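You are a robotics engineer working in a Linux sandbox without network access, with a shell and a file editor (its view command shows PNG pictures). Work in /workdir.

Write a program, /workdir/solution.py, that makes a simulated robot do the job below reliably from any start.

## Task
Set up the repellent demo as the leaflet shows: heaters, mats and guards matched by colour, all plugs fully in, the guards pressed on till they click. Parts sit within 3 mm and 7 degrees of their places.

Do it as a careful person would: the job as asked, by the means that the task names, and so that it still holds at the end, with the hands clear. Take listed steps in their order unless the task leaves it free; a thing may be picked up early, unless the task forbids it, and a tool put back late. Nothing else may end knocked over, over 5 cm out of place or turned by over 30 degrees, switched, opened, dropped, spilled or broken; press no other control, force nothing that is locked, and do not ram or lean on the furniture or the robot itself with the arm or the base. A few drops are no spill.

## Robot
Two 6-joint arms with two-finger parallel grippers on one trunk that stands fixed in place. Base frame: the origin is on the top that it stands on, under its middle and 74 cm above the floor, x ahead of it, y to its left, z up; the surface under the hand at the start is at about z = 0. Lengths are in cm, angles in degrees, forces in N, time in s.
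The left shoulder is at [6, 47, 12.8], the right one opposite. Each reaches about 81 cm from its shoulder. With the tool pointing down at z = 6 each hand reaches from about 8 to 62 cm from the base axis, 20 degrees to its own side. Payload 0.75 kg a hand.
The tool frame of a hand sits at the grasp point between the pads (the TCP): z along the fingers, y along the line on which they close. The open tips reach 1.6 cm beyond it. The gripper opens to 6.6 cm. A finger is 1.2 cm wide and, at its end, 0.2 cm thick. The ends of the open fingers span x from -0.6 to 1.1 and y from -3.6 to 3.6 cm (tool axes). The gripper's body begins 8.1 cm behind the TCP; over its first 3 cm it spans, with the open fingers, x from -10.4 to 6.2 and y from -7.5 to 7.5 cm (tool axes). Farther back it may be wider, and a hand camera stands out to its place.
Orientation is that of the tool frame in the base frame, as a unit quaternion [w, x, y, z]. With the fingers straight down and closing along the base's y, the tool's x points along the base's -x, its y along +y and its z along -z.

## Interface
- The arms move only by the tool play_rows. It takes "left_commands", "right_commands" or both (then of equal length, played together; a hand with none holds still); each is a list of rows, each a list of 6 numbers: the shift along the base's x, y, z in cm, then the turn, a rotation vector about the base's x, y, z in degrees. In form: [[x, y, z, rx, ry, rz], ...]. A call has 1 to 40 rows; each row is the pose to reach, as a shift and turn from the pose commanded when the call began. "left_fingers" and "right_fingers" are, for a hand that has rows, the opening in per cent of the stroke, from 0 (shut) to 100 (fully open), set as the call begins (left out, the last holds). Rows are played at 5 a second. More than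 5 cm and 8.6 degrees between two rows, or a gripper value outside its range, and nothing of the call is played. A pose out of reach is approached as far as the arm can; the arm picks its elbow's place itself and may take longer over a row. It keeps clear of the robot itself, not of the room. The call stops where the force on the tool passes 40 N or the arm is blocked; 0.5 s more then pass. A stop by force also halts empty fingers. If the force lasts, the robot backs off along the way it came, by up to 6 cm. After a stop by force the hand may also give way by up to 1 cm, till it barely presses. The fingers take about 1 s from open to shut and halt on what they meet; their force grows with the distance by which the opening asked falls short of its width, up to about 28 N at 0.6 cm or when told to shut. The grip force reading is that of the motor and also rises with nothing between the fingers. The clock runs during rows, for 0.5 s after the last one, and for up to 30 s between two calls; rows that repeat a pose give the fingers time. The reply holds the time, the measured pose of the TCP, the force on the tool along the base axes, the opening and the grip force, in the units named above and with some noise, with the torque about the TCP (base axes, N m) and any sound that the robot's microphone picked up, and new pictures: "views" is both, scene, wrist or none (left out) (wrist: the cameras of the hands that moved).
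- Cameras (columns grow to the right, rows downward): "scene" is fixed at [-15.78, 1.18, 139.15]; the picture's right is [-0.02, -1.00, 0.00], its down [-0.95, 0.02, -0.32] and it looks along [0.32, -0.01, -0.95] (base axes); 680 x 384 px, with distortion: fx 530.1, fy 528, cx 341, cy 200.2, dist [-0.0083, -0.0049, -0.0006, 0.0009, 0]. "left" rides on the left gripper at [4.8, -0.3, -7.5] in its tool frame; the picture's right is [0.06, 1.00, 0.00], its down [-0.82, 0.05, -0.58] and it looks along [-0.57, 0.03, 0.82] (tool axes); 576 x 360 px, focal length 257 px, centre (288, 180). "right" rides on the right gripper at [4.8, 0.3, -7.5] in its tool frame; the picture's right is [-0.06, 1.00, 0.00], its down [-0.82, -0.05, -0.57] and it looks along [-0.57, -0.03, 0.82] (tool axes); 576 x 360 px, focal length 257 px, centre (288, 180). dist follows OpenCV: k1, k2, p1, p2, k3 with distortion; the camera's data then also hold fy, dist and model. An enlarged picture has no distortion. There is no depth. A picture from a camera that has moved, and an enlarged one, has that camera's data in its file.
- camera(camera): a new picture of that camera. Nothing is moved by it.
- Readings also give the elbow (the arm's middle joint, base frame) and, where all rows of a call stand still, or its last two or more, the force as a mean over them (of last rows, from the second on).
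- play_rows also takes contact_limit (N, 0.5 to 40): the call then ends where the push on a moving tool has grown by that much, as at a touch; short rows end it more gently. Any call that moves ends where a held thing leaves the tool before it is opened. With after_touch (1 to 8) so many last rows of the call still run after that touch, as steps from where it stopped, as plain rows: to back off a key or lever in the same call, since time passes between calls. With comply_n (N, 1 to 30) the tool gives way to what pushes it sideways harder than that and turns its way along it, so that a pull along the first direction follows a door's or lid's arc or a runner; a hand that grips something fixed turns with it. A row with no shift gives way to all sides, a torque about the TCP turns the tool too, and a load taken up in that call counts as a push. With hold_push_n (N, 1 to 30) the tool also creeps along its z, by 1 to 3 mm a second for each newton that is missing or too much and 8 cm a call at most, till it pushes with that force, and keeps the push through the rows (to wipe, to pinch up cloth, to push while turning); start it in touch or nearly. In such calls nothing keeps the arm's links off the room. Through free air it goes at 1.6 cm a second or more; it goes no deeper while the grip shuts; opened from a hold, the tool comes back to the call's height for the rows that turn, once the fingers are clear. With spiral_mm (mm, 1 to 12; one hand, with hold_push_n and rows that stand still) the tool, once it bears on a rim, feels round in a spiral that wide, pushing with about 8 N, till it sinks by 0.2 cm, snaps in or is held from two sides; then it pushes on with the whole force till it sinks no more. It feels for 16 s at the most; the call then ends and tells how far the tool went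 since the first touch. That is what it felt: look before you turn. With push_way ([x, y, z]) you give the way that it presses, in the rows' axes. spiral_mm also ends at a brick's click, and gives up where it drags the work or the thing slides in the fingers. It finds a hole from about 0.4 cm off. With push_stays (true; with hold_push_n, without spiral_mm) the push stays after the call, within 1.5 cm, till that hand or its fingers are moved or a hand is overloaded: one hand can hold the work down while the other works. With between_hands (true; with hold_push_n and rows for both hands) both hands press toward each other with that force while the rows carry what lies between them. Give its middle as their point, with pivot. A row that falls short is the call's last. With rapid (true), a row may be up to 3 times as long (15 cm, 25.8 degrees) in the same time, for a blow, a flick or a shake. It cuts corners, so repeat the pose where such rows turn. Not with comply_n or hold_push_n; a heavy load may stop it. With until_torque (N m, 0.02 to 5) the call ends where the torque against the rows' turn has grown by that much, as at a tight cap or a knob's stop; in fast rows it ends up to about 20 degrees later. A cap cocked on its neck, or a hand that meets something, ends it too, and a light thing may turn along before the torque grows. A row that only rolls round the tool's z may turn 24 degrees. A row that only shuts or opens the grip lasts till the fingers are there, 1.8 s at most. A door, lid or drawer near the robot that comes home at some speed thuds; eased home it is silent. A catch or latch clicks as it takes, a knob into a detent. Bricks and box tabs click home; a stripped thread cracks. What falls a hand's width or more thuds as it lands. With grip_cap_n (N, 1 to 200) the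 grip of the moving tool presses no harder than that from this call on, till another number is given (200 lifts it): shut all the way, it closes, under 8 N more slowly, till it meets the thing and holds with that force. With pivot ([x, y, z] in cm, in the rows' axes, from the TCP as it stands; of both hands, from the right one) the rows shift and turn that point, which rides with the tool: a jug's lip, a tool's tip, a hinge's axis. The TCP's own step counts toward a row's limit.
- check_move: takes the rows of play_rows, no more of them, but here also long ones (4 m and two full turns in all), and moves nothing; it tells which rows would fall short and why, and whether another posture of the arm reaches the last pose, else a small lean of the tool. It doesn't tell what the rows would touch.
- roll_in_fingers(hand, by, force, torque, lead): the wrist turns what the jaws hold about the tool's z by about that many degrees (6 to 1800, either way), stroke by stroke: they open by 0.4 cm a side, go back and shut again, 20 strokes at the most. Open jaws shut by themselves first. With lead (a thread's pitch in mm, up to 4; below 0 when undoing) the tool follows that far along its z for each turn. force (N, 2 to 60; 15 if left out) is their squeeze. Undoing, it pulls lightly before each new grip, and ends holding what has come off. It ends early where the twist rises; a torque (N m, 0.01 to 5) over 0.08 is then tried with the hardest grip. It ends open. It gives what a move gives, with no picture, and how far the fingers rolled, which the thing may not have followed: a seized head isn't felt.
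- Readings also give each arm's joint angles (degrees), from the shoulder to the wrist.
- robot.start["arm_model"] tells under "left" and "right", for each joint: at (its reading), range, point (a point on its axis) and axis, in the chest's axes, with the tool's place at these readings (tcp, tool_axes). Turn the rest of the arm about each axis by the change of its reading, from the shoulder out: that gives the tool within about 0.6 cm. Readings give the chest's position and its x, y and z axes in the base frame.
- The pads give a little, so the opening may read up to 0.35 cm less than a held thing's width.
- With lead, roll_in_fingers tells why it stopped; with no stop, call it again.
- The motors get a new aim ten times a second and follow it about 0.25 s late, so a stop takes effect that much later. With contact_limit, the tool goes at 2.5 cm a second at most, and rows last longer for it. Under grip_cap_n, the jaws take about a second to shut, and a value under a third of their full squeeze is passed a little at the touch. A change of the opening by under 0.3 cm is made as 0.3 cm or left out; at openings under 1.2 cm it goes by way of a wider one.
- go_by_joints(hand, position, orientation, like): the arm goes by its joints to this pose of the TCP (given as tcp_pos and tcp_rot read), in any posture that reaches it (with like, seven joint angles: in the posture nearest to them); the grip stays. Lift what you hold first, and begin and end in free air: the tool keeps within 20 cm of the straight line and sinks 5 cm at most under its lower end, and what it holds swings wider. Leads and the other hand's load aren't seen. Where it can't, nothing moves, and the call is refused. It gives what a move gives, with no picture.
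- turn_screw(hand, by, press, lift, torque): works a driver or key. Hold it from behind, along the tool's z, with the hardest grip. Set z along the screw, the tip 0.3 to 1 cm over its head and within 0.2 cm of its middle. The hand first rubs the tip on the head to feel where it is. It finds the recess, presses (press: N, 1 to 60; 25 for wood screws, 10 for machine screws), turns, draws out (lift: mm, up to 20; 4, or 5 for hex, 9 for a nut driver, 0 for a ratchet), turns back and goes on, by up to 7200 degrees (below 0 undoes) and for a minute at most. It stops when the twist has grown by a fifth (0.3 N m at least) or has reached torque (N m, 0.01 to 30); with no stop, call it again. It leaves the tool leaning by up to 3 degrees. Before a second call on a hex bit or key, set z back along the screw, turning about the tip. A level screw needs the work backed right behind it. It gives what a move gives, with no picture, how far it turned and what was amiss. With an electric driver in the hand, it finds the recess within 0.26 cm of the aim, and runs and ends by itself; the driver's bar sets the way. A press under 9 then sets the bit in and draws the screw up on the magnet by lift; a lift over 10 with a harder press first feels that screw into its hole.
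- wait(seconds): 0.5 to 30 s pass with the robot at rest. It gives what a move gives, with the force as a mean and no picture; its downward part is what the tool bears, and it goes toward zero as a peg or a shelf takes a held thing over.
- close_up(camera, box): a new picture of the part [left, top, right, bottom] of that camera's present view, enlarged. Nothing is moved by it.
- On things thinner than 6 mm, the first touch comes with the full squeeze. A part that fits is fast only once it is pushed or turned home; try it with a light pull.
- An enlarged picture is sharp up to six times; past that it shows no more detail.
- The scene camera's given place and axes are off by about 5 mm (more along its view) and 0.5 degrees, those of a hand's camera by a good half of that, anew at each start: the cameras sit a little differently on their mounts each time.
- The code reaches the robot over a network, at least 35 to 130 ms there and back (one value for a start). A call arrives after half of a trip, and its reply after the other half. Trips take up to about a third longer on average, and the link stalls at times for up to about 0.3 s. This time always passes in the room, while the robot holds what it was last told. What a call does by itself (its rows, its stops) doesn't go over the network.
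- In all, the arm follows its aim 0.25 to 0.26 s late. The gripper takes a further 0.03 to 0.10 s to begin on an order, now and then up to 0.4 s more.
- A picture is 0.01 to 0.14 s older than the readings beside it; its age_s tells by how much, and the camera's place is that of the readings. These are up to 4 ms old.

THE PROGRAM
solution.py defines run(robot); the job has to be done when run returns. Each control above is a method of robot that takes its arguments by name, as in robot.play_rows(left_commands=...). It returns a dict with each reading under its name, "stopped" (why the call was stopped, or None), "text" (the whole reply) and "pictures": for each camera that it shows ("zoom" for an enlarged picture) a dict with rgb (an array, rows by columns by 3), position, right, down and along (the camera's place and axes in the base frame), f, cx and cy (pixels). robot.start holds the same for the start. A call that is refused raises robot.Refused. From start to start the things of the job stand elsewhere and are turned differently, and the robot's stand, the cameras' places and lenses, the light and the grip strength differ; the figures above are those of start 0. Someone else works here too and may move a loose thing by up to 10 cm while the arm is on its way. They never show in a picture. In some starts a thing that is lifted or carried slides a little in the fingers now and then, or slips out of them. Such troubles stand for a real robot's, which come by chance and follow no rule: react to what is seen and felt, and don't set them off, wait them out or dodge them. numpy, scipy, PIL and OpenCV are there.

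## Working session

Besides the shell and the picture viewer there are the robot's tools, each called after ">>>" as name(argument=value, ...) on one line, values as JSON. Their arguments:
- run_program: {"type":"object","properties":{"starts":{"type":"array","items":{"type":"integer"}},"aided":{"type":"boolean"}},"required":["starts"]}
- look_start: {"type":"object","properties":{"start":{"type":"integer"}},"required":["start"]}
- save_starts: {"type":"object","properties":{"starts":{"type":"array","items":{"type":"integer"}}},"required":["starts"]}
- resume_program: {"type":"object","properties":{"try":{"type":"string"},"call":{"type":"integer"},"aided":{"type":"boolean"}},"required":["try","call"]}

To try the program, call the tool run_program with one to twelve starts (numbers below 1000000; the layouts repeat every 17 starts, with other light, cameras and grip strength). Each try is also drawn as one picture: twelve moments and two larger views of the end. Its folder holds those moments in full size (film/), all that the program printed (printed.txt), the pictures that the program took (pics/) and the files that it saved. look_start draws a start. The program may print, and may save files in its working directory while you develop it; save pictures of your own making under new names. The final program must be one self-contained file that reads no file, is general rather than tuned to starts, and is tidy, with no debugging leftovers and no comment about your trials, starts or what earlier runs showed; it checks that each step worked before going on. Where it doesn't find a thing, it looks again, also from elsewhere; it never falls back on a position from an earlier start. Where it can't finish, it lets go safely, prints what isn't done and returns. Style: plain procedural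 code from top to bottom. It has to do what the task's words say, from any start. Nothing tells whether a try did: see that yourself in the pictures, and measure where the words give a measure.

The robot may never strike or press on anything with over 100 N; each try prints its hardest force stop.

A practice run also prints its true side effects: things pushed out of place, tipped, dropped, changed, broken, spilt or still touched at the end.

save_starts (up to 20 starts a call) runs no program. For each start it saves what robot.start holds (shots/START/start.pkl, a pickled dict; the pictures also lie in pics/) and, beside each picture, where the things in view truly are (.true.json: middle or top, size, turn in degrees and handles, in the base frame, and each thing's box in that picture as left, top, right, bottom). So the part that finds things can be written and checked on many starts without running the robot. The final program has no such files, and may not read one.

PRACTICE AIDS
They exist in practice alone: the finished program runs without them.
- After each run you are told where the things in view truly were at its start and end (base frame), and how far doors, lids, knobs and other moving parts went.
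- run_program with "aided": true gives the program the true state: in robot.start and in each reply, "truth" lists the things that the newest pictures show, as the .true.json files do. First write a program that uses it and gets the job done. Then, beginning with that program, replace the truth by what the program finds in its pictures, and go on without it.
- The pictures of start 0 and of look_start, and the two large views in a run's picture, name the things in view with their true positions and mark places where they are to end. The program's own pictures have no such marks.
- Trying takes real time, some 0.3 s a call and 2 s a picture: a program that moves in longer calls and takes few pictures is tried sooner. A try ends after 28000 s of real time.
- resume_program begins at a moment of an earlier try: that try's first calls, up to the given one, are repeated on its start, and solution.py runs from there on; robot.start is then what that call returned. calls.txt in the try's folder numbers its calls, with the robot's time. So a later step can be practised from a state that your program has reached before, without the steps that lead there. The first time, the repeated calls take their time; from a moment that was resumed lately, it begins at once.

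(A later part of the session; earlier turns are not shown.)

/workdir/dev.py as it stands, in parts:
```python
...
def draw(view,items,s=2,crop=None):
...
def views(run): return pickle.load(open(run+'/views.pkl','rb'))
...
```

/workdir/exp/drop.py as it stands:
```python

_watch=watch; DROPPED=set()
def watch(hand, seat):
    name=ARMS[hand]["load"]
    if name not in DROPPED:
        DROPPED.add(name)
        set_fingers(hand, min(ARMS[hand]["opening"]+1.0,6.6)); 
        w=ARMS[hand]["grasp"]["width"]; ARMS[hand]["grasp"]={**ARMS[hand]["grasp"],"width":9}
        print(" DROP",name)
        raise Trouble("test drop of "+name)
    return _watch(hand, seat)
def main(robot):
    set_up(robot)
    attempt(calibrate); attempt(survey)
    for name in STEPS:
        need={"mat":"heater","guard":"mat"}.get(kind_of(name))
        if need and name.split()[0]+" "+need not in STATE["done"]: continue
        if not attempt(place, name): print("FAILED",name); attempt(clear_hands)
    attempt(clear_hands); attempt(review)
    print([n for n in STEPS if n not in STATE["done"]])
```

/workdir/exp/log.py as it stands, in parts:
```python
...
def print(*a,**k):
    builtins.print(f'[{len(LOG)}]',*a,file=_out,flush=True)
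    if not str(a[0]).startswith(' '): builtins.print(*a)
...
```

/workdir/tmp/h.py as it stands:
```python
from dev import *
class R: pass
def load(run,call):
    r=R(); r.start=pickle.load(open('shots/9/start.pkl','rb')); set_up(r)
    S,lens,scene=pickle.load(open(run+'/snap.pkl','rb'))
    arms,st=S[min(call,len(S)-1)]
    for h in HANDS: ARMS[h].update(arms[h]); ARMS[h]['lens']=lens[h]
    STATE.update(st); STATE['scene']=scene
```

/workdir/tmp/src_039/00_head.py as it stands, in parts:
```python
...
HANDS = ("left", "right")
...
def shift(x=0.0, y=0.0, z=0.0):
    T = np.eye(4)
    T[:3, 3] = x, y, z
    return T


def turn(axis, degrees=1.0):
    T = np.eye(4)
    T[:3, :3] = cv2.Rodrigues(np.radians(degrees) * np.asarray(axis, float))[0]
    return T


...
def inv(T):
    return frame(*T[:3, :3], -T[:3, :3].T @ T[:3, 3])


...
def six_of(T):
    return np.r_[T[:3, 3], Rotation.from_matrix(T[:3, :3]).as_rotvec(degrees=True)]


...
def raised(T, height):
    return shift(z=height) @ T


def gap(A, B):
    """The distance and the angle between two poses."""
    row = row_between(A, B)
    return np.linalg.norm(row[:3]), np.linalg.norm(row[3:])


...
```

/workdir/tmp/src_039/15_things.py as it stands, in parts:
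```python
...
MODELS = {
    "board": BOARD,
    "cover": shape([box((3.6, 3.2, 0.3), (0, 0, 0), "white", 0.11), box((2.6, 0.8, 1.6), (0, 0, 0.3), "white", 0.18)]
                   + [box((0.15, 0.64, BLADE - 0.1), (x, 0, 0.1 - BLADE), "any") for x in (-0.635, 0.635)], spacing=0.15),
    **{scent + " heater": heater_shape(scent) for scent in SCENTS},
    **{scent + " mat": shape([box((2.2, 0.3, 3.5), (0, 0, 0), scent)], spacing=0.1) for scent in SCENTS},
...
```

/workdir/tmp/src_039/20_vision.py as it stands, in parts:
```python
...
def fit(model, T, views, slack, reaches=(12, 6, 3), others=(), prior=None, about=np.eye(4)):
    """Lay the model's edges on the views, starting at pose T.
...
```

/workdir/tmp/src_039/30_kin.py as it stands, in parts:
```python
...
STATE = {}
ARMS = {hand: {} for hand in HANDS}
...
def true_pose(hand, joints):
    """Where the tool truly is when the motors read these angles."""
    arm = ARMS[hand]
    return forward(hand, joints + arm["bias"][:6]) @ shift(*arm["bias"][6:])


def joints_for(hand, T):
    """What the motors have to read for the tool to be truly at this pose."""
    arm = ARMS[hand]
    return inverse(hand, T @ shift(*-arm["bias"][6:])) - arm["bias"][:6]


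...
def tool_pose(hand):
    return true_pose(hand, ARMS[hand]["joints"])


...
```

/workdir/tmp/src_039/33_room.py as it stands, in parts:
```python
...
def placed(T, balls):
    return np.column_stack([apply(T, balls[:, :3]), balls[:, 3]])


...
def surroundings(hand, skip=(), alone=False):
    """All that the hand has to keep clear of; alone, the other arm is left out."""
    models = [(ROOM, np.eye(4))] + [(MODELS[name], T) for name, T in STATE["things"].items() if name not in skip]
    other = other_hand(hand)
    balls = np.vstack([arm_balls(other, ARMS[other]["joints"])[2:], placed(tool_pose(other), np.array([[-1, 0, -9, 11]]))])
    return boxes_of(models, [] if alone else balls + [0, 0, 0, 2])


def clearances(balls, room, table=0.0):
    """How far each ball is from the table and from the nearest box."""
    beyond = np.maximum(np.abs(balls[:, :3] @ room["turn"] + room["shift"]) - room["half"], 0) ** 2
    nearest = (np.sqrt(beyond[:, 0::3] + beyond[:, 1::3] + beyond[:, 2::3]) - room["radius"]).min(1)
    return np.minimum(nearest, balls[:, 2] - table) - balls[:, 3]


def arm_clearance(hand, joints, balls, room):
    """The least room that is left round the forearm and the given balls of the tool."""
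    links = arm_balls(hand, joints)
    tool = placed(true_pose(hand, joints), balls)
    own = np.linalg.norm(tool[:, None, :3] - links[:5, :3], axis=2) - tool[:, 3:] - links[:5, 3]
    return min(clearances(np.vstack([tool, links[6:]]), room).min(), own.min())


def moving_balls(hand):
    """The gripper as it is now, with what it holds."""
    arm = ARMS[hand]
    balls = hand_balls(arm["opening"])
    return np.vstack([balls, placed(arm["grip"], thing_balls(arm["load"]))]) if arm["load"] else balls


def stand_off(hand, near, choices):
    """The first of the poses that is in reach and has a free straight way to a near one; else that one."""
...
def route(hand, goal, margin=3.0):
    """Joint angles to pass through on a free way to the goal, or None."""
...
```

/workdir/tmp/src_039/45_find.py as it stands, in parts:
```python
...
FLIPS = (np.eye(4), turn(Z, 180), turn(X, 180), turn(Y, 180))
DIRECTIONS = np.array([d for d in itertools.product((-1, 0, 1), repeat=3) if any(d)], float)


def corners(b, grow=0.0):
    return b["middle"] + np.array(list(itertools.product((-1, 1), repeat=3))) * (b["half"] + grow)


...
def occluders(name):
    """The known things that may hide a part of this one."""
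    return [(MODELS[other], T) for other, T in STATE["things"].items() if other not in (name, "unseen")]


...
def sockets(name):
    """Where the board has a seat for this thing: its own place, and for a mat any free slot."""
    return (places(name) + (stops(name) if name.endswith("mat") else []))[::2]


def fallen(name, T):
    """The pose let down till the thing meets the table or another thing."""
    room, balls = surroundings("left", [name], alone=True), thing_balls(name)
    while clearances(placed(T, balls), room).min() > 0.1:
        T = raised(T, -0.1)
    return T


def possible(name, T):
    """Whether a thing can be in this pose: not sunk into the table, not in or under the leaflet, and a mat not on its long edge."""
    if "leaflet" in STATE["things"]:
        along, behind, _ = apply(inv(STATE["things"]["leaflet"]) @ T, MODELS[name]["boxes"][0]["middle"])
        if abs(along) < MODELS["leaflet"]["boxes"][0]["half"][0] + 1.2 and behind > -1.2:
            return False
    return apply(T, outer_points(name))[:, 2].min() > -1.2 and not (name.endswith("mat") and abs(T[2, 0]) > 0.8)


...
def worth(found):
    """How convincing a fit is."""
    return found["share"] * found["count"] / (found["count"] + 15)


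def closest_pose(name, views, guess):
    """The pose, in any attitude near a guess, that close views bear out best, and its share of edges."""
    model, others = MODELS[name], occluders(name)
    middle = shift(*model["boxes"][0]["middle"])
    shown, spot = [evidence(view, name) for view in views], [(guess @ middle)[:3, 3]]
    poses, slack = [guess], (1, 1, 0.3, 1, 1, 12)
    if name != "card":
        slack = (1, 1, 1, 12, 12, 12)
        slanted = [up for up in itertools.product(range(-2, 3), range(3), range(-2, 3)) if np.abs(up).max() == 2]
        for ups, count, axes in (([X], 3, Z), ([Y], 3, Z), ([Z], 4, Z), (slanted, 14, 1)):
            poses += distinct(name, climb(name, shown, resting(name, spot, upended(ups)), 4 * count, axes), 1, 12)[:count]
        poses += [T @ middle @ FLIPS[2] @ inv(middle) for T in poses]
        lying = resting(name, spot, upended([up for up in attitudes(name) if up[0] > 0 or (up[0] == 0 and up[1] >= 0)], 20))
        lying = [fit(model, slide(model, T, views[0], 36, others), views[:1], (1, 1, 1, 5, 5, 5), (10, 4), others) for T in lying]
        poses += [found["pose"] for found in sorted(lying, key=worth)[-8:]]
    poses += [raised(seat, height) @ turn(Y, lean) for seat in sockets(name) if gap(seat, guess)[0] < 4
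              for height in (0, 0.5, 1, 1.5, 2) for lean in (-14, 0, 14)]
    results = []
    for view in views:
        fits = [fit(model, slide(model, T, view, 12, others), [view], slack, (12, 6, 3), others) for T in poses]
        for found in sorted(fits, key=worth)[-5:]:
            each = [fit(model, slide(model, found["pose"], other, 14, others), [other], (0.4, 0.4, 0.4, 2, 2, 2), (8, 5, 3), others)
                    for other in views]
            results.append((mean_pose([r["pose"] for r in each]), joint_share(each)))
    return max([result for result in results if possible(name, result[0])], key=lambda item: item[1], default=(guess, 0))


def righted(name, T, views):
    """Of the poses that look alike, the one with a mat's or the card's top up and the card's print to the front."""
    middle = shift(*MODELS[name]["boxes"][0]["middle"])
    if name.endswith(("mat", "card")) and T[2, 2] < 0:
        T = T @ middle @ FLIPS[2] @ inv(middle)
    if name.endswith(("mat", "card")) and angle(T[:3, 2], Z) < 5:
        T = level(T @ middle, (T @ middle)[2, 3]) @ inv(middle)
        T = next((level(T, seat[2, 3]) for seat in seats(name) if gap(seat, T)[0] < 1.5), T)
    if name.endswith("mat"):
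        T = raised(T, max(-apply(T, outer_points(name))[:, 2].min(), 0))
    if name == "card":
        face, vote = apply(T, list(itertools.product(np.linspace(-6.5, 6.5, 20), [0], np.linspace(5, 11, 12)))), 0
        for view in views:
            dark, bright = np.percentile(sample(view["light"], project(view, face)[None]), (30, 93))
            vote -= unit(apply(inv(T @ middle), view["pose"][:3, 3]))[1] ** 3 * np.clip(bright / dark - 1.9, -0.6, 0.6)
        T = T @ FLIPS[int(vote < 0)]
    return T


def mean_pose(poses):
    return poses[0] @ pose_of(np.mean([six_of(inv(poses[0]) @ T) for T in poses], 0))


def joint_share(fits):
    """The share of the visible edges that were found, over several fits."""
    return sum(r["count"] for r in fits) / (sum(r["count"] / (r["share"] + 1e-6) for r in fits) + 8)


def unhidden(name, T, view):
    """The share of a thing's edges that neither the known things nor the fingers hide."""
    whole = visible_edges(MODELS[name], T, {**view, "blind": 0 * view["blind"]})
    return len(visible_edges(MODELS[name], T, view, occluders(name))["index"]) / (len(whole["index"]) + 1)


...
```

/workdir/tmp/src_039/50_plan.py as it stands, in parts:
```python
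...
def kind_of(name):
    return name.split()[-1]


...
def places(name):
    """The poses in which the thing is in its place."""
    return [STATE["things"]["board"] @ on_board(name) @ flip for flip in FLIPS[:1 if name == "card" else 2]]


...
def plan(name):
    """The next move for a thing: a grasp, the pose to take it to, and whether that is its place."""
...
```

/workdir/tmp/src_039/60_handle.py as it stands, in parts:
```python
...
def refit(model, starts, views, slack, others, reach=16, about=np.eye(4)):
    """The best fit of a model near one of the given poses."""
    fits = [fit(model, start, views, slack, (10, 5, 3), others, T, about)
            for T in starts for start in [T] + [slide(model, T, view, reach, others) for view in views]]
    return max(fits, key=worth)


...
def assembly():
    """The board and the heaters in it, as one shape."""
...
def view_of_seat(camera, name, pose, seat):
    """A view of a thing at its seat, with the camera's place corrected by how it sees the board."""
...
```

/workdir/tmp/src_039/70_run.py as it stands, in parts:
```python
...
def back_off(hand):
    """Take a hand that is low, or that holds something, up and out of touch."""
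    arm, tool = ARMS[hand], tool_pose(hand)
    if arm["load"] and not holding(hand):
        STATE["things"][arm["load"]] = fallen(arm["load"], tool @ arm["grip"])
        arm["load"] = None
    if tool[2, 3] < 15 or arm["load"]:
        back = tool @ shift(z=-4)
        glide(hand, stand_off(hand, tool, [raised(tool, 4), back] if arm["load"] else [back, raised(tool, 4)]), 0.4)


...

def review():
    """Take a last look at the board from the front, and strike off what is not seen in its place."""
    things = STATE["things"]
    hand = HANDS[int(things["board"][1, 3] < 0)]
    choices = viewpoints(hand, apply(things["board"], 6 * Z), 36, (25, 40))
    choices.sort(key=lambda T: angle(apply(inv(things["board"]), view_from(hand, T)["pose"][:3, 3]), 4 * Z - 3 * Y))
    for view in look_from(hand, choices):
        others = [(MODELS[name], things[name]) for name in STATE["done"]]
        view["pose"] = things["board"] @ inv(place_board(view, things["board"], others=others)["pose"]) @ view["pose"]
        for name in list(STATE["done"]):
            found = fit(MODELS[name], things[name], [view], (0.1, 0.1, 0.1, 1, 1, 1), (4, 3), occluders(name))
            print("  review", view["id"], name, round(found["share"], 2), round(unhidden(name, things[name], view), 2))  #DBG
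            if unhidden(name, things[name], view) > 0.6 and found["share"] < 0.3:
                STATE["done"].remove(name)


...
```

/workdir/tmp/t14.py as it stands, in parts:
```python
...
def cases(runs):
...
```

View /workdir/tmp/a.png

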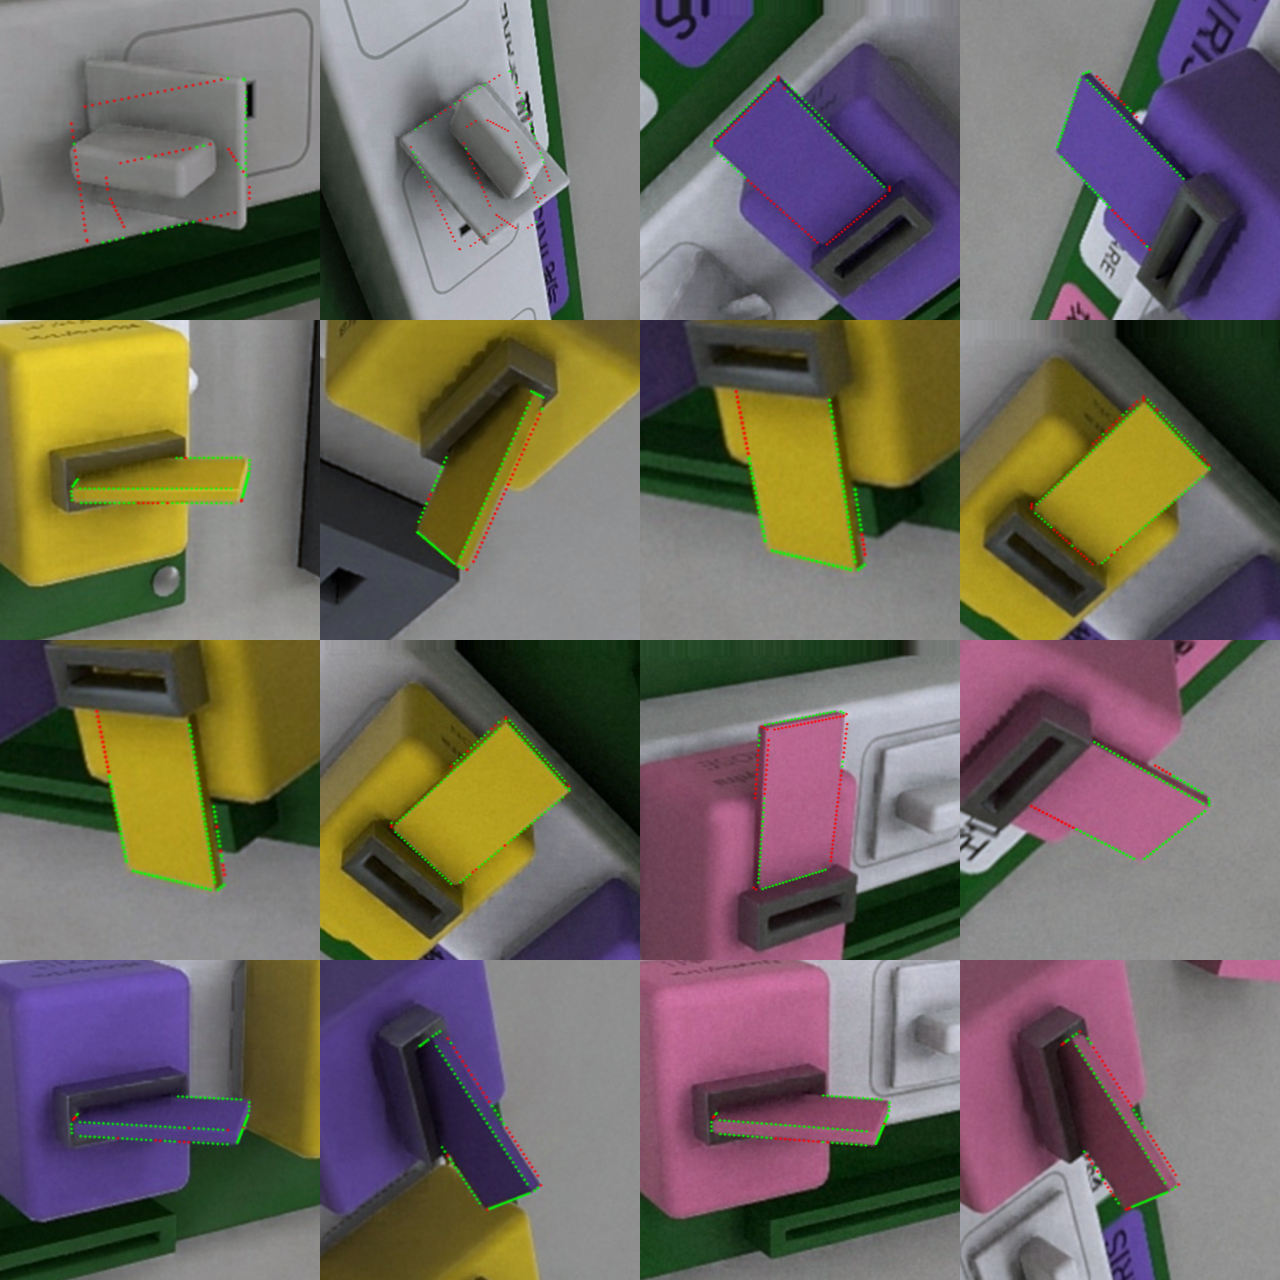

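```bash
cd /workdir && cat > tmp/t52.py <<'EOF'
exec(open('tmp/h.py').read())
C=pickle.load(open('tmp/cases.pkl','rb')); part=int(sys.argv[1])
ims=[]
for s,name,vs,th,done in C[:1]:
    STATE['things']=th; STATE['done']=done; t0=time.time()
    model,others=MODELS[name],occluders(name); seat=places(name)[0]; guess=th[name]
    oth=[(MODELS[n],T) for n,T in th.items() if n not in('board',) and (kind_of(n)!='heater' or n not in done)]
    for v in vs:
        f=refit(assembly(),[th['board']],[v],(0.3,0.3,0.3,0.4,0.4,0.4),oth,30,inv(th['board'])@seat); v['pose']=th['board']@inv(f['pose'])@v['pose']
    rng=np.random.default_rng(part); P=[]
    for k in range(2000):
        P.append(raised(seat,rng.uniform(0.7,1.7))@shift(rng.uniform(0.5,3),rng.uniform(-1,1),0)@turn(Z,rng.uniform(-30,30))@turn(rng.uniform(-1,1,3)*[30,55,0]))
    F=[fit(model,T,vs[:3],(1,1,1,12,12,12),(14,7,3),others) for T in P]
    F.sort(key=lambda f:-worth(f))
    print(s,name,round(time.time()-t0),np.array([round(worth(f),2) for f in F[:60:4]]))
    for f in F[:2]: print('    ',round(f['share'],2),round(f['count']),six_of(inv(seat)@f['pose']))
    for v in vs: ims.append(cv2.resize(draw(v,[(model,F[0]['pose'],others)],s=2,crop=1.8),(320,320),interpolation=cv2.INTER_AREA))
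cv2.imwrite(f'tmp/p{part}.png',np.vstack([np.hstack(ims[i:i+4]) for i in range(0,len(ims),4)]))
EOF
./par tmp/t52.py; python3 -c "
import cv2,numpy as np
cv2.imwrite('/workdir/tmp/a.png',np.vstack([cv2.imread('/workdir/tmp/p%d.png'%k) for k in (0,1)]))"
```

```text
85 cover 66 [0.74 0.73 0.73 0.73 0.73 0.73 0.72 0.63 0.56 0.5  0.44 0.42 0.42 0.39 0.37]
     0.77 318 [ 2.1   0.01  1.44  0.57 54.67  0.02]
     0.77 318 [ 2.1   0.01  1.44  0.56 54.69  0.03]
85 cover 67 [0.73 0.73 0.73 0.73 0.73 0.73 0.73 0.65 0.56 0.54 0.47 0.42 0.39 0.37 0.37]
     0.77 318 [ 2.1   0.01  1.44  0.53 54.69 -0.  ]
     0.77 318 [ 2.1   0.01  1.44  0.54 54.69 -0.01]
```

View /workdir/tmp/a.png

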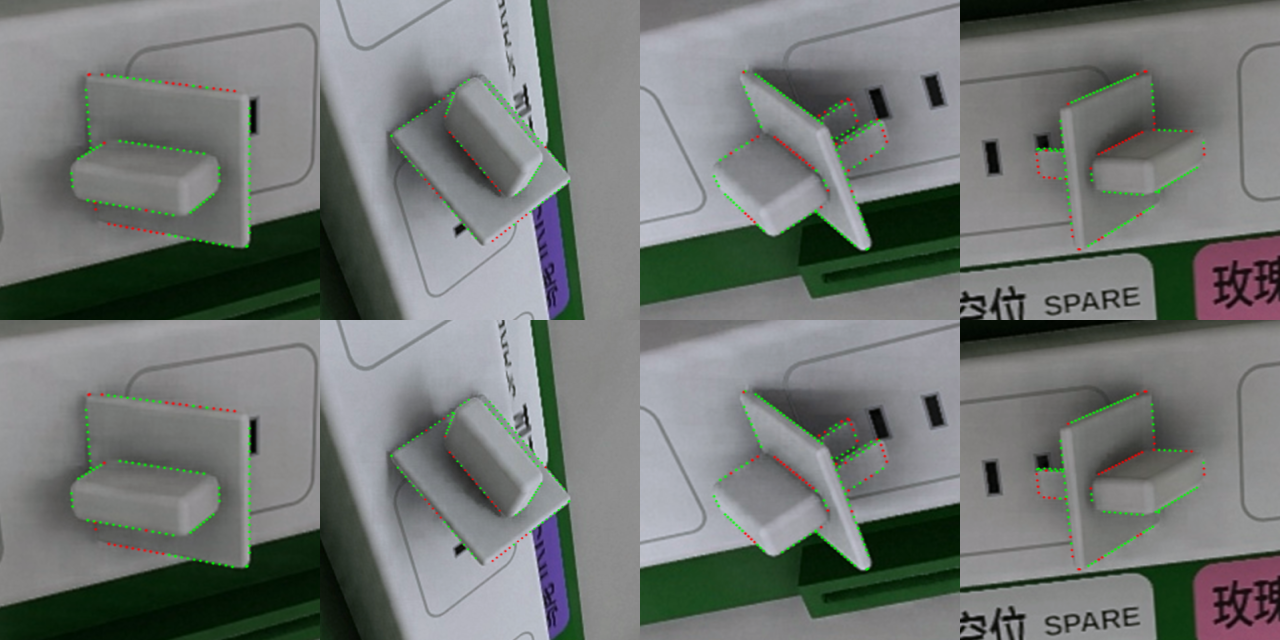

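```bash
cd /workdir && python3 - <<'EOF'
import re
def sub(f,a,b):
    s=open(f).read(); assert s.count(a)==1,(f,a,s.count(a)); open(f,'w').write(s.replace(a,b))
f='src/45_find.py'
sub(f,'''DIRECTIONS = np.array([d for d in itertools.product((-1, 0, 1), repeat=3) if any(d)], float)
''','''DIRECTIONS = np.array([d for d in itertools.product((-1, 0, 1), repeat=3) if any(d)], float)
# In the frame of its seat: how a thing that falls on it can stand in it, and how it can tip over to one side.
PERCHED = [shift(z=height) @ turn(Y, lean) for height in (0, 0.5, 1, 1.5, 2) for lean in (-14, 0, 14)]
TOPPLED = {"cover": [shift(1.9, 0, 1.45) @ turn(Y, 54), shift(0, 1.5, 1.2) @ turn(X, -49)],
           "mat": [shift(-0.9, 0, 1.6) @ turn(Y, 50), shift(0, 0.65, 1.35) @ turn(X, -90)]}
''')
sub(f,'''    poses += [raised(seat, height) @ turn(Y, lean) for seat in sockets(name) if gap(seat, guess)[0] < 4
              for height in (0, 0.5, 1, 1.5, 2) for lean in (-14, 0, 14)]
''','''    toppled = [turn(Z, yaw) @ T for T in TOPPLED.get(kind_of(name), []) for yaw in (-15, 0, 15, 165, 180, 195)]
    poses += [seat @ T for seat in sockets(name) if gap(seat, guess)[0] < 4 for T in PERCHED + toppled]
''')
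sub(f,'abs(T[2, 0]) > 0.8)','abs(T[2, 0]) > 0.9)')
sub(f,'''("mat", "card")) and T[2, 2] < 0:''','''("mat", "card")) and T[2, 2] < -0.1:''')
f='src/70_run.py'
sub(f,'if tool[2, 3] < 15 or arm["load"]:','if tool[2, 3] < 20 or arm["load"]:')
EOF
cat > tmp/t53.py <<'EOF'
exec(open('tmp/h.py').read())
C=pickle.load(open('tmp/cases.pkl','rb')); part=int(sys.argv[1])
load('runs/039_start87',700); lens={h:dict(ARMS[h]) for h in HANDS}
for s,name,vs,th,done in C[part::2]:
    load('runs/039_start'+s,1); 
    load('runs/039_start'+s,views('runs/039_start'+s)[vs[0].get('id',0)]['call'] if 0 else 700)
    STATE['things']=dict(th); STATE['done']=done; STATE['failed']=[]
    for n in range(2,len(vs)+1):
        t0=time.time(); T,share=closest_pose(name,vs[:n],th[name]); print(s,name,n,round(share,2),six_of(inv(places(name)[0])@T),round(time.time()-t0))
    STATE['things'][name]=righted(name,T,vs)
    try:
        g,goal,final=plan(name); print('    plan',g['hand'],g['width'],round(g['tilt']),final,round(STATE['price'],1), (STATE['things'][name]@g['pose'])[:3,2])
    except Trouble as e: print('    ',e)
if part==0:
  for s,c in (('85',2989),('87',1652)):
    load('runs/039_start'+s,c+1); h='right'; print(tool_pose(h)[:3,3],ARMS[h]['opening'],ARMS[h]['load'],six_of(inv(STATE['things']['board'])@STATE['things']['card']))
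    tool=tool_pose(h); room,balls=surroundings(h),moving_balls(h); print(arm_clearance(h,ARMS[h]['joints'],balls,room))
    T=stand_off(h,tool,[tool@shift(z=-4),raised(tool,4)]); print(T[:3,3]); ARMS[h]['joints']=joints_for(h,T)
    P=true_pose(h,np.array([-35,-25,105,0,90,0])); print(P[:3,3], route(h,P) is not None)
EOF
./par tmp/t53.py
```

```text
85 cover 2 0.7 [ 2.06 -0.13  1.31  1.03 54.92 -0.72] 3
85 cover 3 0.72 [ 2.01 -0.13  1.38  0.84 54.84 -0.47] 5
85 cover 4 0.73 [ 2.07 -0.03  1.47 -0.28 54.95  0.07] 7
    plan right 0.8 5 True 2.1 [ 0.    0.77 -0.64]
85 iris mat 2 0.76 [   0.16   -0.7     1.1     2.63 -126.98  127.18] 3
    plan left 2.2 30 True 11.7 [ 0.87  0.02 -0.5 ]
87 lemon mat 2 0.79 [   0.84   -0.15    1.38   78.      3.79 -161.97] 3
87 lemon mat 3 0.71 [  1.03  -0.18   1.59 -79.78  -2.3  160.8 ] 4
    plan left 0.3 15 True 2.1 [ 0.02 -0.61 -0.79]
90 lemon mat 2 0.78 [  0.05   0.56   1.06 -90.86   2.12  -2.93] 3
    plan left 2.2 60 False 15.5 [-0.51  0.03 -0.86]
Traceback (most recent call last):
  File "/workdir/tmp/t53.py", line 16, in <module>
    load('runs/039_start'+s,c+1); h='right'; print(tool_pose(h)[:3,3],ARMS[h]['opening'],ARMS[h]['load'],six_of(inv(STATE['things']['board'])@STATE['things']['card']))
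                                                                                                                                              ~~~~~~~~~~~~~~~^^^^^^^^
KeyError: 'card'
85 lemon mat 2 0.79 [  0.28   0.95   1.06 -92.53   2.46  -3.71] 3
85 lemon mat 3 0.78 [  1.74  -0.57  -3.78   7.36 126.09 128.2 ] 4
     there is no way to take the lemon mat
86 rose mat 2 0.74 [  -0.07   -0.73    0.92    0.16  126.78 -127.76] 3
    plan left 2.2 30 True 11.9 [ 0.86  0.   -0.51]
87 iris mat 2 0.8 [  0.84  -0.17   1.36 -75.97   0.3  162.77] 3
87 iris mat 3 0.71 [  0.9   -0.08   1.34 -75.03  -1.18 162.98] 4
    plan right 0.3 25 True 3.2 [ 0.01 -0.41 -0.91]
90 rose mat 2 0.79 [  0.66  -0.17   1.26 -72.83   3.65 163.81] 3
90 rose mat 3 0.71 [  0.86  -0.06   1.38 -74.4    1.35 162.9 ] 4
    plan right 0.3 25 True 3.0 [-0.02 -0.41 -0.91]
```

```bash
cd /workdir && python3 - <<'EOF'
def sub(f,a,b):
    s=open(f).read(); assert s.count(a)==1,(f,a,s.count(a)); open(f,'w').write(s.replace(a,b))
f='src/45_find.py'
sub(f,'''    """Of the poses that look alike, the one with a mat's or the card's top up and the card's print to the front."""''',
'''    """Of the poses that look alike, the one with a mat's or the card's top up and free, and the card's print to the front."""''')
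sub(f,'''    if name.endswith(("mat", "card")) and T[2, 2] < -0.1:
        T = T @ middle @ FLIPS[2] @ inv(middle)
''','''    if name.endswith(("mat", "card")):
        ends = placed(T, np.array([[*(k * middle[:3, 3]), 0] for k in (2, 0)]))
        top, foot = ends[:, 2] + clearances(ends, surroundings("left", [name], alone=True), -3)
        T = T @ middle @ FLIPS[2 * int(foot > top)] @ inv(middle)
''')
s=open('tmp/t53.py').read()
s=s.replace("""h='right'; print(""","""h='right'; STATE['things']['card']=fallen('card',tool_pose(h)@ARMS[h]['grip']); ARMS[h]['load']=None; print(""")
open('tmp/t53.py','w').write(s)
EOF
./par tmp/t53.py
```

```text
85 cover 2 0.7 [ 2.06 -0.13  1.31  1.03 54.92 -0.72] 4
85 cover 3 0.72 [ 2.01 -0.13  1.38  0.84 54.84 -0.47] 5
85 cover 4 0.73 [ 2.07 -0.03  1.47 -0.28 54.95  0.07] 6
    plan right 0.8 5 True 2.1 [ 0.    0.77 -0.64]
85 iris mat 2 0.76 [   0.16   -0.7     1.1     2.63 -126.98  127.18] 3
    plan left 2.2 30 True 11.7 [ 0.87  0.02 -0.5 ]
87 lemon mat 2 0.79 [   0.84   -0.15    1.38   78.      3.79 -161.97] 3
87 lemon mat 3 0.71 [  1.03  -0.18   1.59 -79.78  -2.3  160.8 ] 4
    plan left 0.3 15 True 2.1 [ 0.02 -0.61 -0.79]
90 lemon mat 2 0.78 [  0.05   0.56   1.06 -90.86   2.12  -2.93] 3
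    plan left 2.2 60 False 15.5 [-0.51  0.03 -0.86]
[37.74 -0.56 15.31] 0.18 None [ 0.03  6.25  2.6  -0.45 -0.4  -0.23]
-0.07704414373162535
[37.75 -1.56 19.18]
[ 21.46 -58.13  25.86] True
[ 38.53 -15.58  15.8 ] 0.17 None [ 0.03  6.13  2.61 -0.19 -0.11  0.11]
-0.07941097423385088
[ 38.54 -15.58  19.8 ]
[ 22.32 -58.93  26.23] True
85 lemon mat 2 0.79 [  0.28   0.95   1.06 -92.53   2.46  -3.71] 3
85 lemon mat 3 0.78 [  1.74  -0.57  -3.78   7.36 126.09 128.2 ] 4
     there is no way to take the lemon mat
86 rose mat 2 0.74 [  -0.07   -0.73    0.92    0.16  126.78 -127.76] 3
    plan left 2.2 30 True 11.9 [ 0.86  0.   -0.51]
87 iris mat 2 0.8 [  0.84  -0.17   1.36 -75.97   0.3  162.77] 3
87 iris mat 3 0.71 [  0.9   -0.08   1.34 -75.03  -1.18 162.98] 4
    plan right 0.3 25 True 3.2 [ 0.01 -0.41 -0.91]
90 rose mat 2 0.79 [  0.66  -0.17   1.26 -72.83   3.65 163.81] 3
90 rose mat 3 0.71 [  0.86  -0.06   1.38 -74.4    1.35 162.9 ] 4
    plan right 0.3 25 True 3.0 [-0.02 -0.41 -0.91]
```

```bash
cd /workdir && python3 - <<'EOF'
def sub(f,a,b):
    s=open(f).read(); assert s.count(a)==1,(f,a,s.count(a)); open(f,'w').write(s.replace(a,b))
f='src/45_find.py'
sub(f,'''            results.append((mean_pose([r["pose"] for r in each]), joint_share(each)))
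    return max([result for result in results if possible(name, result[0])], key=lambda item: item[1], default=(guess, 0))
''','''            results.append({"pose": mean_pose([r["pose"] for r in each]), "share": joint_share(each),
                            "count": np.mean([r["count"] for r in each])})
    best = max([found for found in results if possible(name, found["pose"])], key=worth, default={"pose": guess, "share": 0})
    return best["pose"], best["share"]
''')
f='src/70_run.py'
sub(f,'''        for name in list(STATE["done"]):
            found = fit(MODELS[name], things[name], [view], (0.1, 0.1, 0.1, 1, 1, 1), (4, 3), occluders(name))
            print("  review", view["id"], name, round(found["share"], 2), round(unhidden(name, things[name], view), 2))  #DBG
            if unhidden(name, things[name], view) > 0.6 and found["share"] < 0.3:
                STATE["done"].remove(name)
''','''        for name in list(STATE["done"]):
            if missed(name, view) and missed(name, view_of_seat(hand, name, things[name], things[name])):
                STATE["done"].remove(name)
''')
sub(f,'''def review():''','''def missed(name, view):
    """Whether a view that should show a thing in its place doesn't."""
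    T = STATE["things"][name]
    found = fit(MODELS[name], T, [view], (0.1, 0.1, 0.1, 1, 1, 1), (4, 3), occluders(name))
    print("  review", view["id"], name, round(found["share"], 2), round(unhidden(name, T, view), 2))  #DBG
    return unhidden(name, T, view) > 0.6 and found["share"] < 0.25


def review():''')
EOF
./par tmp/t53.py | grep -v "^\[" | head -24; cat mkresume.py; cat exp/r5.py; ls runs/040_start103/pics | wc -l
```

```text
85 cover 2 0.7 [ 2.06 -0.13  1.31  1.03 54.92 -0.72] 3
85 cover 3 0.72 [ 2.01 -0.13  1.38  0.84 54.84 -0.47] 5
85 cover 4 0.73 [ 2.07 -0.03  1.47 -0.28 54.95  0.07] 7
    plan right 0.8 5 True 2.1 [ 0.    0.77 -0.64]
85 iris mat 2 0.76 [   0.16   -0.7     1.1     2.63 -126.98  127.18] 3
    plan left 2.2 30 True 11.7 [ 0.87  0.02 -0.5 ]
87 lemon mat 2 0.79 [   0.84   -0.15    1.38   78.      3.79 -161.97] 3
87 lemon mat 3 0.71 [  1.03  -0.18   1.59 -79.78  -2.3  160.8 ] 4
    plan left 0.3 15 True 2.1 [ 0.02 -0.61 -0.79]
90 lemon mat 2 0.78 [  0.05   0.56   1.06 -90.86   2.12  -2.93] 3
    plan left 2.2 60 False 15.5 [-0.51  0.03 -0.86]
-0.07704414373162535
-0.07941097423385088
85 lemon mat 2 0.78 [  0.2    0.89   1.14 -90.73   2.1   -2.77] 3
85 lemon mat 3 0.76 [  0.11   0.88   1.18 -90.11   1.54  -2.36] 4
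    plan left 2.2 60 False 15.1 [-0.5   0.02 -0.86]
86 rose mat 2 0.74 [  -0.07   -0.73    0.92    0.16  126.78 -127.76] 3
    plan left 2.2 30 True 11.9 [ 0.86  0.   -0.51]
87 iris mat 2 0.8 [  0.84  -0.17   1.36 -75.97   0.3  162.77] 3
87 iris mat 3 0.71 [  0.9   -0.08   1.34 -75.03  -1.18 162.98] 4
    plan right 0.3 25 True 3.2 [ 0.01 -0.41 -0.91]
90 rose mat 2 0.79 [  0.66  -0.17   1.26 -72.83   3.65 163.81] 3
90 rose mat 3 0.71 [  0.86  -0.06   1.38 -74.4    1.35 162.9 ] 4
    plan right 0.3 25 True 3.0 [-0.02 -0.41 -0.91]
# usage: ./py mkresume.py RUN CALL exp/file.py  -> solution.py that restores the state after that call; file defines resumed(robot)
from dev import *
import base64, zlib, os, subprocess
run,call,exp=sys.argv[1],int(sys.argv[2]),sys.argv[3]
if os.path.exists(run+'/snap.pkl'):
    S,lens,scene=pickle.load(open(run+'/snap.pkl','rb')); arms,st=S[min(call,len(S)-1)]
else:
    class R: pass
    R.start=pickle.load(open('shots/9/start.pkl','rb')); set_up(R)
    V=views(run); d=[v for v in V if v['call']<=call][-1]; assert d['call']==call,d['call']
    lens={}
    for h in HANDS:
        v=next(w for w in map(getview,V[5:]) if w['cam']==h and w['focal'][0]<300); lens[h]={k:v[k] for k in('focal','centre','blind')}
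    v=next(getview(x) for x in V if 'dist' in x['pic']); scene={k:v[k] for k in('focal','centre','blind')}; scene['pose']=[x for x in V if 'dist' in x['pic']][-1]['pose']
    arms=d['arms']; st=dict(things=d['things'],leads={},clicks=0,done=[n for n in STEPS if n in d['things'] and False])
for h in HANDS: arms[h]['lens']=lens[h]
st['scene']=scene
blob=base64.b64encode(zlib.compress(pickle.dumps((arms,st)))).decode()
open('tmp/res.py','w').write(open(exp).read()+f'''
def main(robot):
    import base64, zlib, pickle
    arms,st=pickle.loads(zlib.decompress(base64.b64decode("{blob}")))
    for h in HANDS: ARMS[h].update(arms[h])
    STATE.update(st,robot=robot)
    resumed(robot)
''')
subprocess.run(['./build','tmp/res.py']); print(st['done'])

def resumed(robot):
    STATE.setdefault("heard","")
    clear_hands()
    for n in ("iris mat","rose mat","iris guard","card"):
        keep=STATE["things"][n]
        print("empty seat", n, inspect(n, places(n)[0]))
        STATE["things"][n]=keep
    print(attempt(place, "iris mat"))
    attempt(clear_hands)
340
```

```bash
cd /workdir && sed 's/if name not in DROPPED:/if name not in DROPPED and kind_of(name) in ("cover","mat","card"):/' exp/drop.py > exp/drop2.py && ./build exp/drop2.py
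```

```text
2024 solution.py
```

>>> run_program(starts=[85,86,87,90])

```text
start 85: the program ran to its end; ended at 2210 s after 1225 calls; force stops 0; side effects: none; picture: runs/041_start85/film.png
truly, at the start (base frame, cm): lemon repellent mat middle [35.2, -37.6, 3.3], turned -80.0 degrees; iris repellent mat middle [33.3, -26.8, 3.3], turned -80.0 degrees; rose repellent mat middle [34.2, -32.2, 3.3], turned -80.0 degrees; scent card middle [40.5, -31.1, 6.7], turned -80.0 degrees; lemon heater middle [19.9, 18.0, 2.2], turned -177.0 degrees; lemon guard middle [24.7, -22.5, 0.9], turned -27.0 degrees; iris heater middle [48.1, 21.8, 2.2], turned -177.0 degrees; iris guard middle [6.6, -28.7, 0.9], turned 64.0 degrees; rose heater middle [21.5, 35.7, 2.2], turned 20.0 degrees; rose guard middle [7.5, -18.0, 0.9], turned -10.0 degrees; socket cover middle [46.9, -3.3, 1.8], turned -2.0 degrees; mat holder middle [37.0, -31.7, 1.3], turned -80.0 degrees; plug holder middle [32.0, 30.0, 1.2], turned -90.0 degrees; leaflet middle [64.9, -3.6, 13.3], turned -92.0 degrees
truly, at the end (base frame, cm): lemon repellent mat middle [32.0, 11.7, 8.2], turned -90.0 degrees; iris repellent mat middle [25.9, -4.2, 0.9], turned 6.0 degrees; scent card middle [38.0, 0.0, 7.1], turned -90.0 degrees; lemon heater middle [32.0, 11.7, 5.5], turned 90.0 degrees; lemon guard middle [32.0, 11.7, 9.1], turned 90.0 degrees; iris heater middle [32.0, 3.9, 5.5], turned 90.0 degrees; iris guard middle [6.6, -28.7, 0.9], turned 64.0 degrees; rose heater middle [32.0, -11.7, 5.5], turned -90.0 degrees; rose guard middle [32.0, -11.7, 9.1], turned 90.0 degrees; socket cover middle [32.0, -3.9, 4.4], turned -90.0 degrees; plug holder middle [32.0, 30.0, 1.2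], turned -90.0 degrees
Trouble: the cover is not where it was.
Trouble: test drop of cover.
Trouble: test drop of lemon mat.
Trouble: test drop of iris mat.
Trouble: there is no way to take the iris mat.
Trouble: there is no way to take the iris mat.
Trouble: there is no way to take the iris mat.
Trouble: there is no way to take the iris mat.
Trouble: there is no way to take the iris mat.
Trouble: there is no way to take the iris mat.
FAILED iris mat
Trouble: test drop of rose mat.
Trouble: test drop of card.
['iris mat', 'iris guard']

start 86: the program ran to its end; ended at 3603 s after 1916 calls; force stops 0; side effects: none; picture: runs/041_start86/film.png
truly, at the start (base frame, cm): lemon repellent mat middle [31.3, -26.0, 3.3], turned -128.0 degrees; iris repellent mat middle [38.1, -17.4, 3.3], turned -128.0 degrees; rose repellent mat middle [34.7, -21.7, 3.3], turned -128.0 degrees; scent card middle [39.7, -25.6, 6.7], turned -128.0 degrees; lemon heater middle [20.0, 25.7, 2.2], turned 68.0 degrees; lemon guard middle [10.6, -10.8, 0.9], turned 145.0 degrees; iris heater middle [47.0, 43.8, 2.2], turned 68.0 degrees; iris guard middle [11.5, -27.9, 0.9], turned 102.0 degrees; rose heater middle [25.3, 50.4, 2.2], turned 82.0 degrees; rose guard middle [16.7, -5.3, 0.9], turned -170.0 degrees; socket cover middle [26.8, 12.3, 2.6], turned 97.0 degrees; plug holder middle [32.0, 40.0, 1.2], turned -90.0 degrees; mat holder middle [36.9, -23.5, 1.3], turned -128.0 degrees
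truly, at the end (base frame, cm): rose repellent mat middle [32.0, -2.1, 9.2], turned 90.0 degrees; scent card middle [45.2, 10.9, 0.6], turned -91.0 degrees; lemon heater middle [32.0, 21.7, 5.5], turned 90.0 degrees; lemon guard middle [32.0, 21.7, 9.1], turned 90.0 degrees; iris heater middle [32.0, 13.9, 5.5], turned 90.0 degrees; iris guard middle [32.0, 13.9, 9.1], turned 90.0 degrees; rose heater middle [32.0, -1.7, 5.5], turned -90.0 degrees; rose guard middle [16.7, -5.3, 0.9], turned -170.0 degrees; socket cover middle [32.0, 6.1, 4.4], turned 90.0 degrees; plug holder middle [32.0, 40.0, 1.2], turned -90.0 degrees; mat holder middle [36.7, -23.6, 1.3], turned -128.0 degrees
Trouble: test drop of cover.
no click cover
Trouble: test drop of lemon mat.
Trouble: test drop of iris mat.
Trouble: test drop of rose mat.
Trouble: the rose mat was not found.
Trouble: the rose mat was not found.
Trouble: the rose mat was not found.
Trouble: the rose mat was not found.
Trouble: the rose mat was not found.
Trouble: the rose mat was not found.
FAILED rose mat
Trouble: the iris guard could not be brought within reach of its place.
Trouble: test drop of card.
Trouble: there is no way to take the card.
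Trouble: there is no way to take the card.
Trouble: there is no way to take the card.
Trouble: there is no way to take the card.
Trouble: there is no way to take the card.
Trouble: there is no way to take the card.
FAILED card
['rose mat', 'rose guard', 'card']

start 87: the program ran to its end; ended at 2416 s after 1397 calls; force stops 0; side effects: none; picture: runs/041_start87/film.png
truly, at the start (base frame, cm): lemon repellent mat middle [35.7, -50.2, 3.3], turned -113.0 degrees; iris repellent mat middle [40.0, -40.1, 3.3], turned -113.0 degrees; rose repellent mat middle [37.9, -45.2, 3.3], turned -113.0 degrees; scent card middle [43.7, -47.6, 6.7], turned -113.0 degrees; lemon heater middle [11.8, 2.7, 2.2], turned 71.0 degrees; lemon guard middle [26.4, -38.0, 1.5], turned -87.0 degrees; iris heater middle [53.2, 21.5, 2.2], turned -131.0 degrees; iris guard middle [26.7, -59.0, 0.9], turned -44.0 degrees; rose heater middle [37.8, 27.8, 2.2], turned 142.0 degrees; rose guard middle [9.6, -31.0, 0.9], turned -9.0 degrees; socket cover middle [26.2, -9.9, 2.6], turned -28.0 degrees; plug holder middle [32.0, 15.0, 1.2], turned -90.0 degrees; leaflet middle [56.1, -10.1, 13.3], turned -87.0 degrees; mat holder middle [40.5, -46.2, 1.3], turned -113.0 degrees
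truly, at the end (base frame, cm): rose repellent mat middle [32.0, -26.7, 8.2], turned 90.0 degrees; scent card middle [41.1, -16.2, 2.2], turned -87.0 degrees; lemon heater middle [32.0, -3.3, 5.5], turned 90.0 degrees; lemon guard middle [32.0, -3.3, 9.1], turned 90.0 degrees; iris heater middle [32.0, -11.1, 5.5], turned -90.0 degrees; iris guard middle [32.0, -11.1, 9.1], turned 91.0 degrees; rose heater middle [32.0, -26.7, 5.5], turned -90.0 degrees; rose guard middle [32.0, -26.7, 9.1], turned 90.0 degrees; socket cover middle [32.0, -18.9, 4.4], turned 90.0 degrees; plug holder middle [32.0, 15.0, 1.2], turned -90.0 degrees; leaflet middle [56.1, -10.1, 13.3], turned -87.0 degrees
Trouble: test drop of cover.
no click cover
Trouble: test drop of lemon mat.
Trouble: test drop of iris mat.
Trouble: test drop of rose mat.
Trouble: test drop of card.
Trouble: there is no way to take the card.
Trouble: there is no way to take the card.
Trouble: there is no way to take the card.
Trouble: there is no way to take the card.
Trouble: there is no way to take the card.
Trouble: there is no way to take the card.
FAILED card
['card']

start 90: the program ran to its end; ended at 2266 s after 1356 calls; force stops 0; side effects: none; picture: runs/041_start90/film.png
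truly, at the start (base frame, cm): lemon repellent mat middle [40.3, -40.3, 3.3], turned -85.0 degrees; iris repellent mat middle [39.3, -29.4, 3.3], turned -85.0 degrees; rose repellent mat middle [39.8, -34.9, 3.3], turned -85.0 degrees; scent card middle [46.1, -34.3, 6.7], turned -85.0 degrees; lemon heater middle [16.0, 23.2, 2.2], turned -91.0 degrees; lemon guard middle [10.2, -21.4, 0.9], turned -47.0 degrees; iris heater middle [44.8, 18.3, 2.2], turned -149.0 degrees; iris guard middle [19.6, -31.4, 0.9], turned -180.0 degrees; rose heater middle [27.5, 34.5, 3.7], turned -90.0 degrees; rose guard middle [19.4, -6.6, 0.9], turned -32.0 degrees; plug holder middle [32.0, 30.0, 1.2], turned -90.0 degrees; leaflet middle [65.2, 3.4, 13.3], turned -104.0 degrees; mat holder middle [42.6, -34.6, 1.3], turned -85.0 degrees
truly, at the end (base frame, cm): rose repellent mat middle [32.0, -11.7, 8.2], turned 90.0 degrees; scent card middle [38.0, 0.0, 7.1], turned -90.0 degrees; lemon heater middle [32.0, 11.7, 5.5], turned 90.0 degrees; lemon guard middle [32.0, 11.7, 9.1], turned 90.0 degrees; iris heater middle [32.0, 3.9, 5.5], turned 90.0 degrees; iris guard middle [32.0, 3.9, 9.1], turned 91.0 degrees; rose heater middle [32.0, -11.7, 5.5], turned 90.0 degrees; rose guard middle [32.0, -11.7, 9.1], turned 90.0 degrees; socket cover middle [32.0, -3.9, 4.4], turned -90.0 degrees; plug holder middle [31.9, 30.0, 1.2], turned -90.0 degrees
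Trouble: test drop of cover.
Trouble: test drop of lemon mat.
Trouble: test drop of iris mat.
Trouble: test drop of rose mat.
Trouble: test drop of card.
Trouble: the card is not where it was.
[]
```

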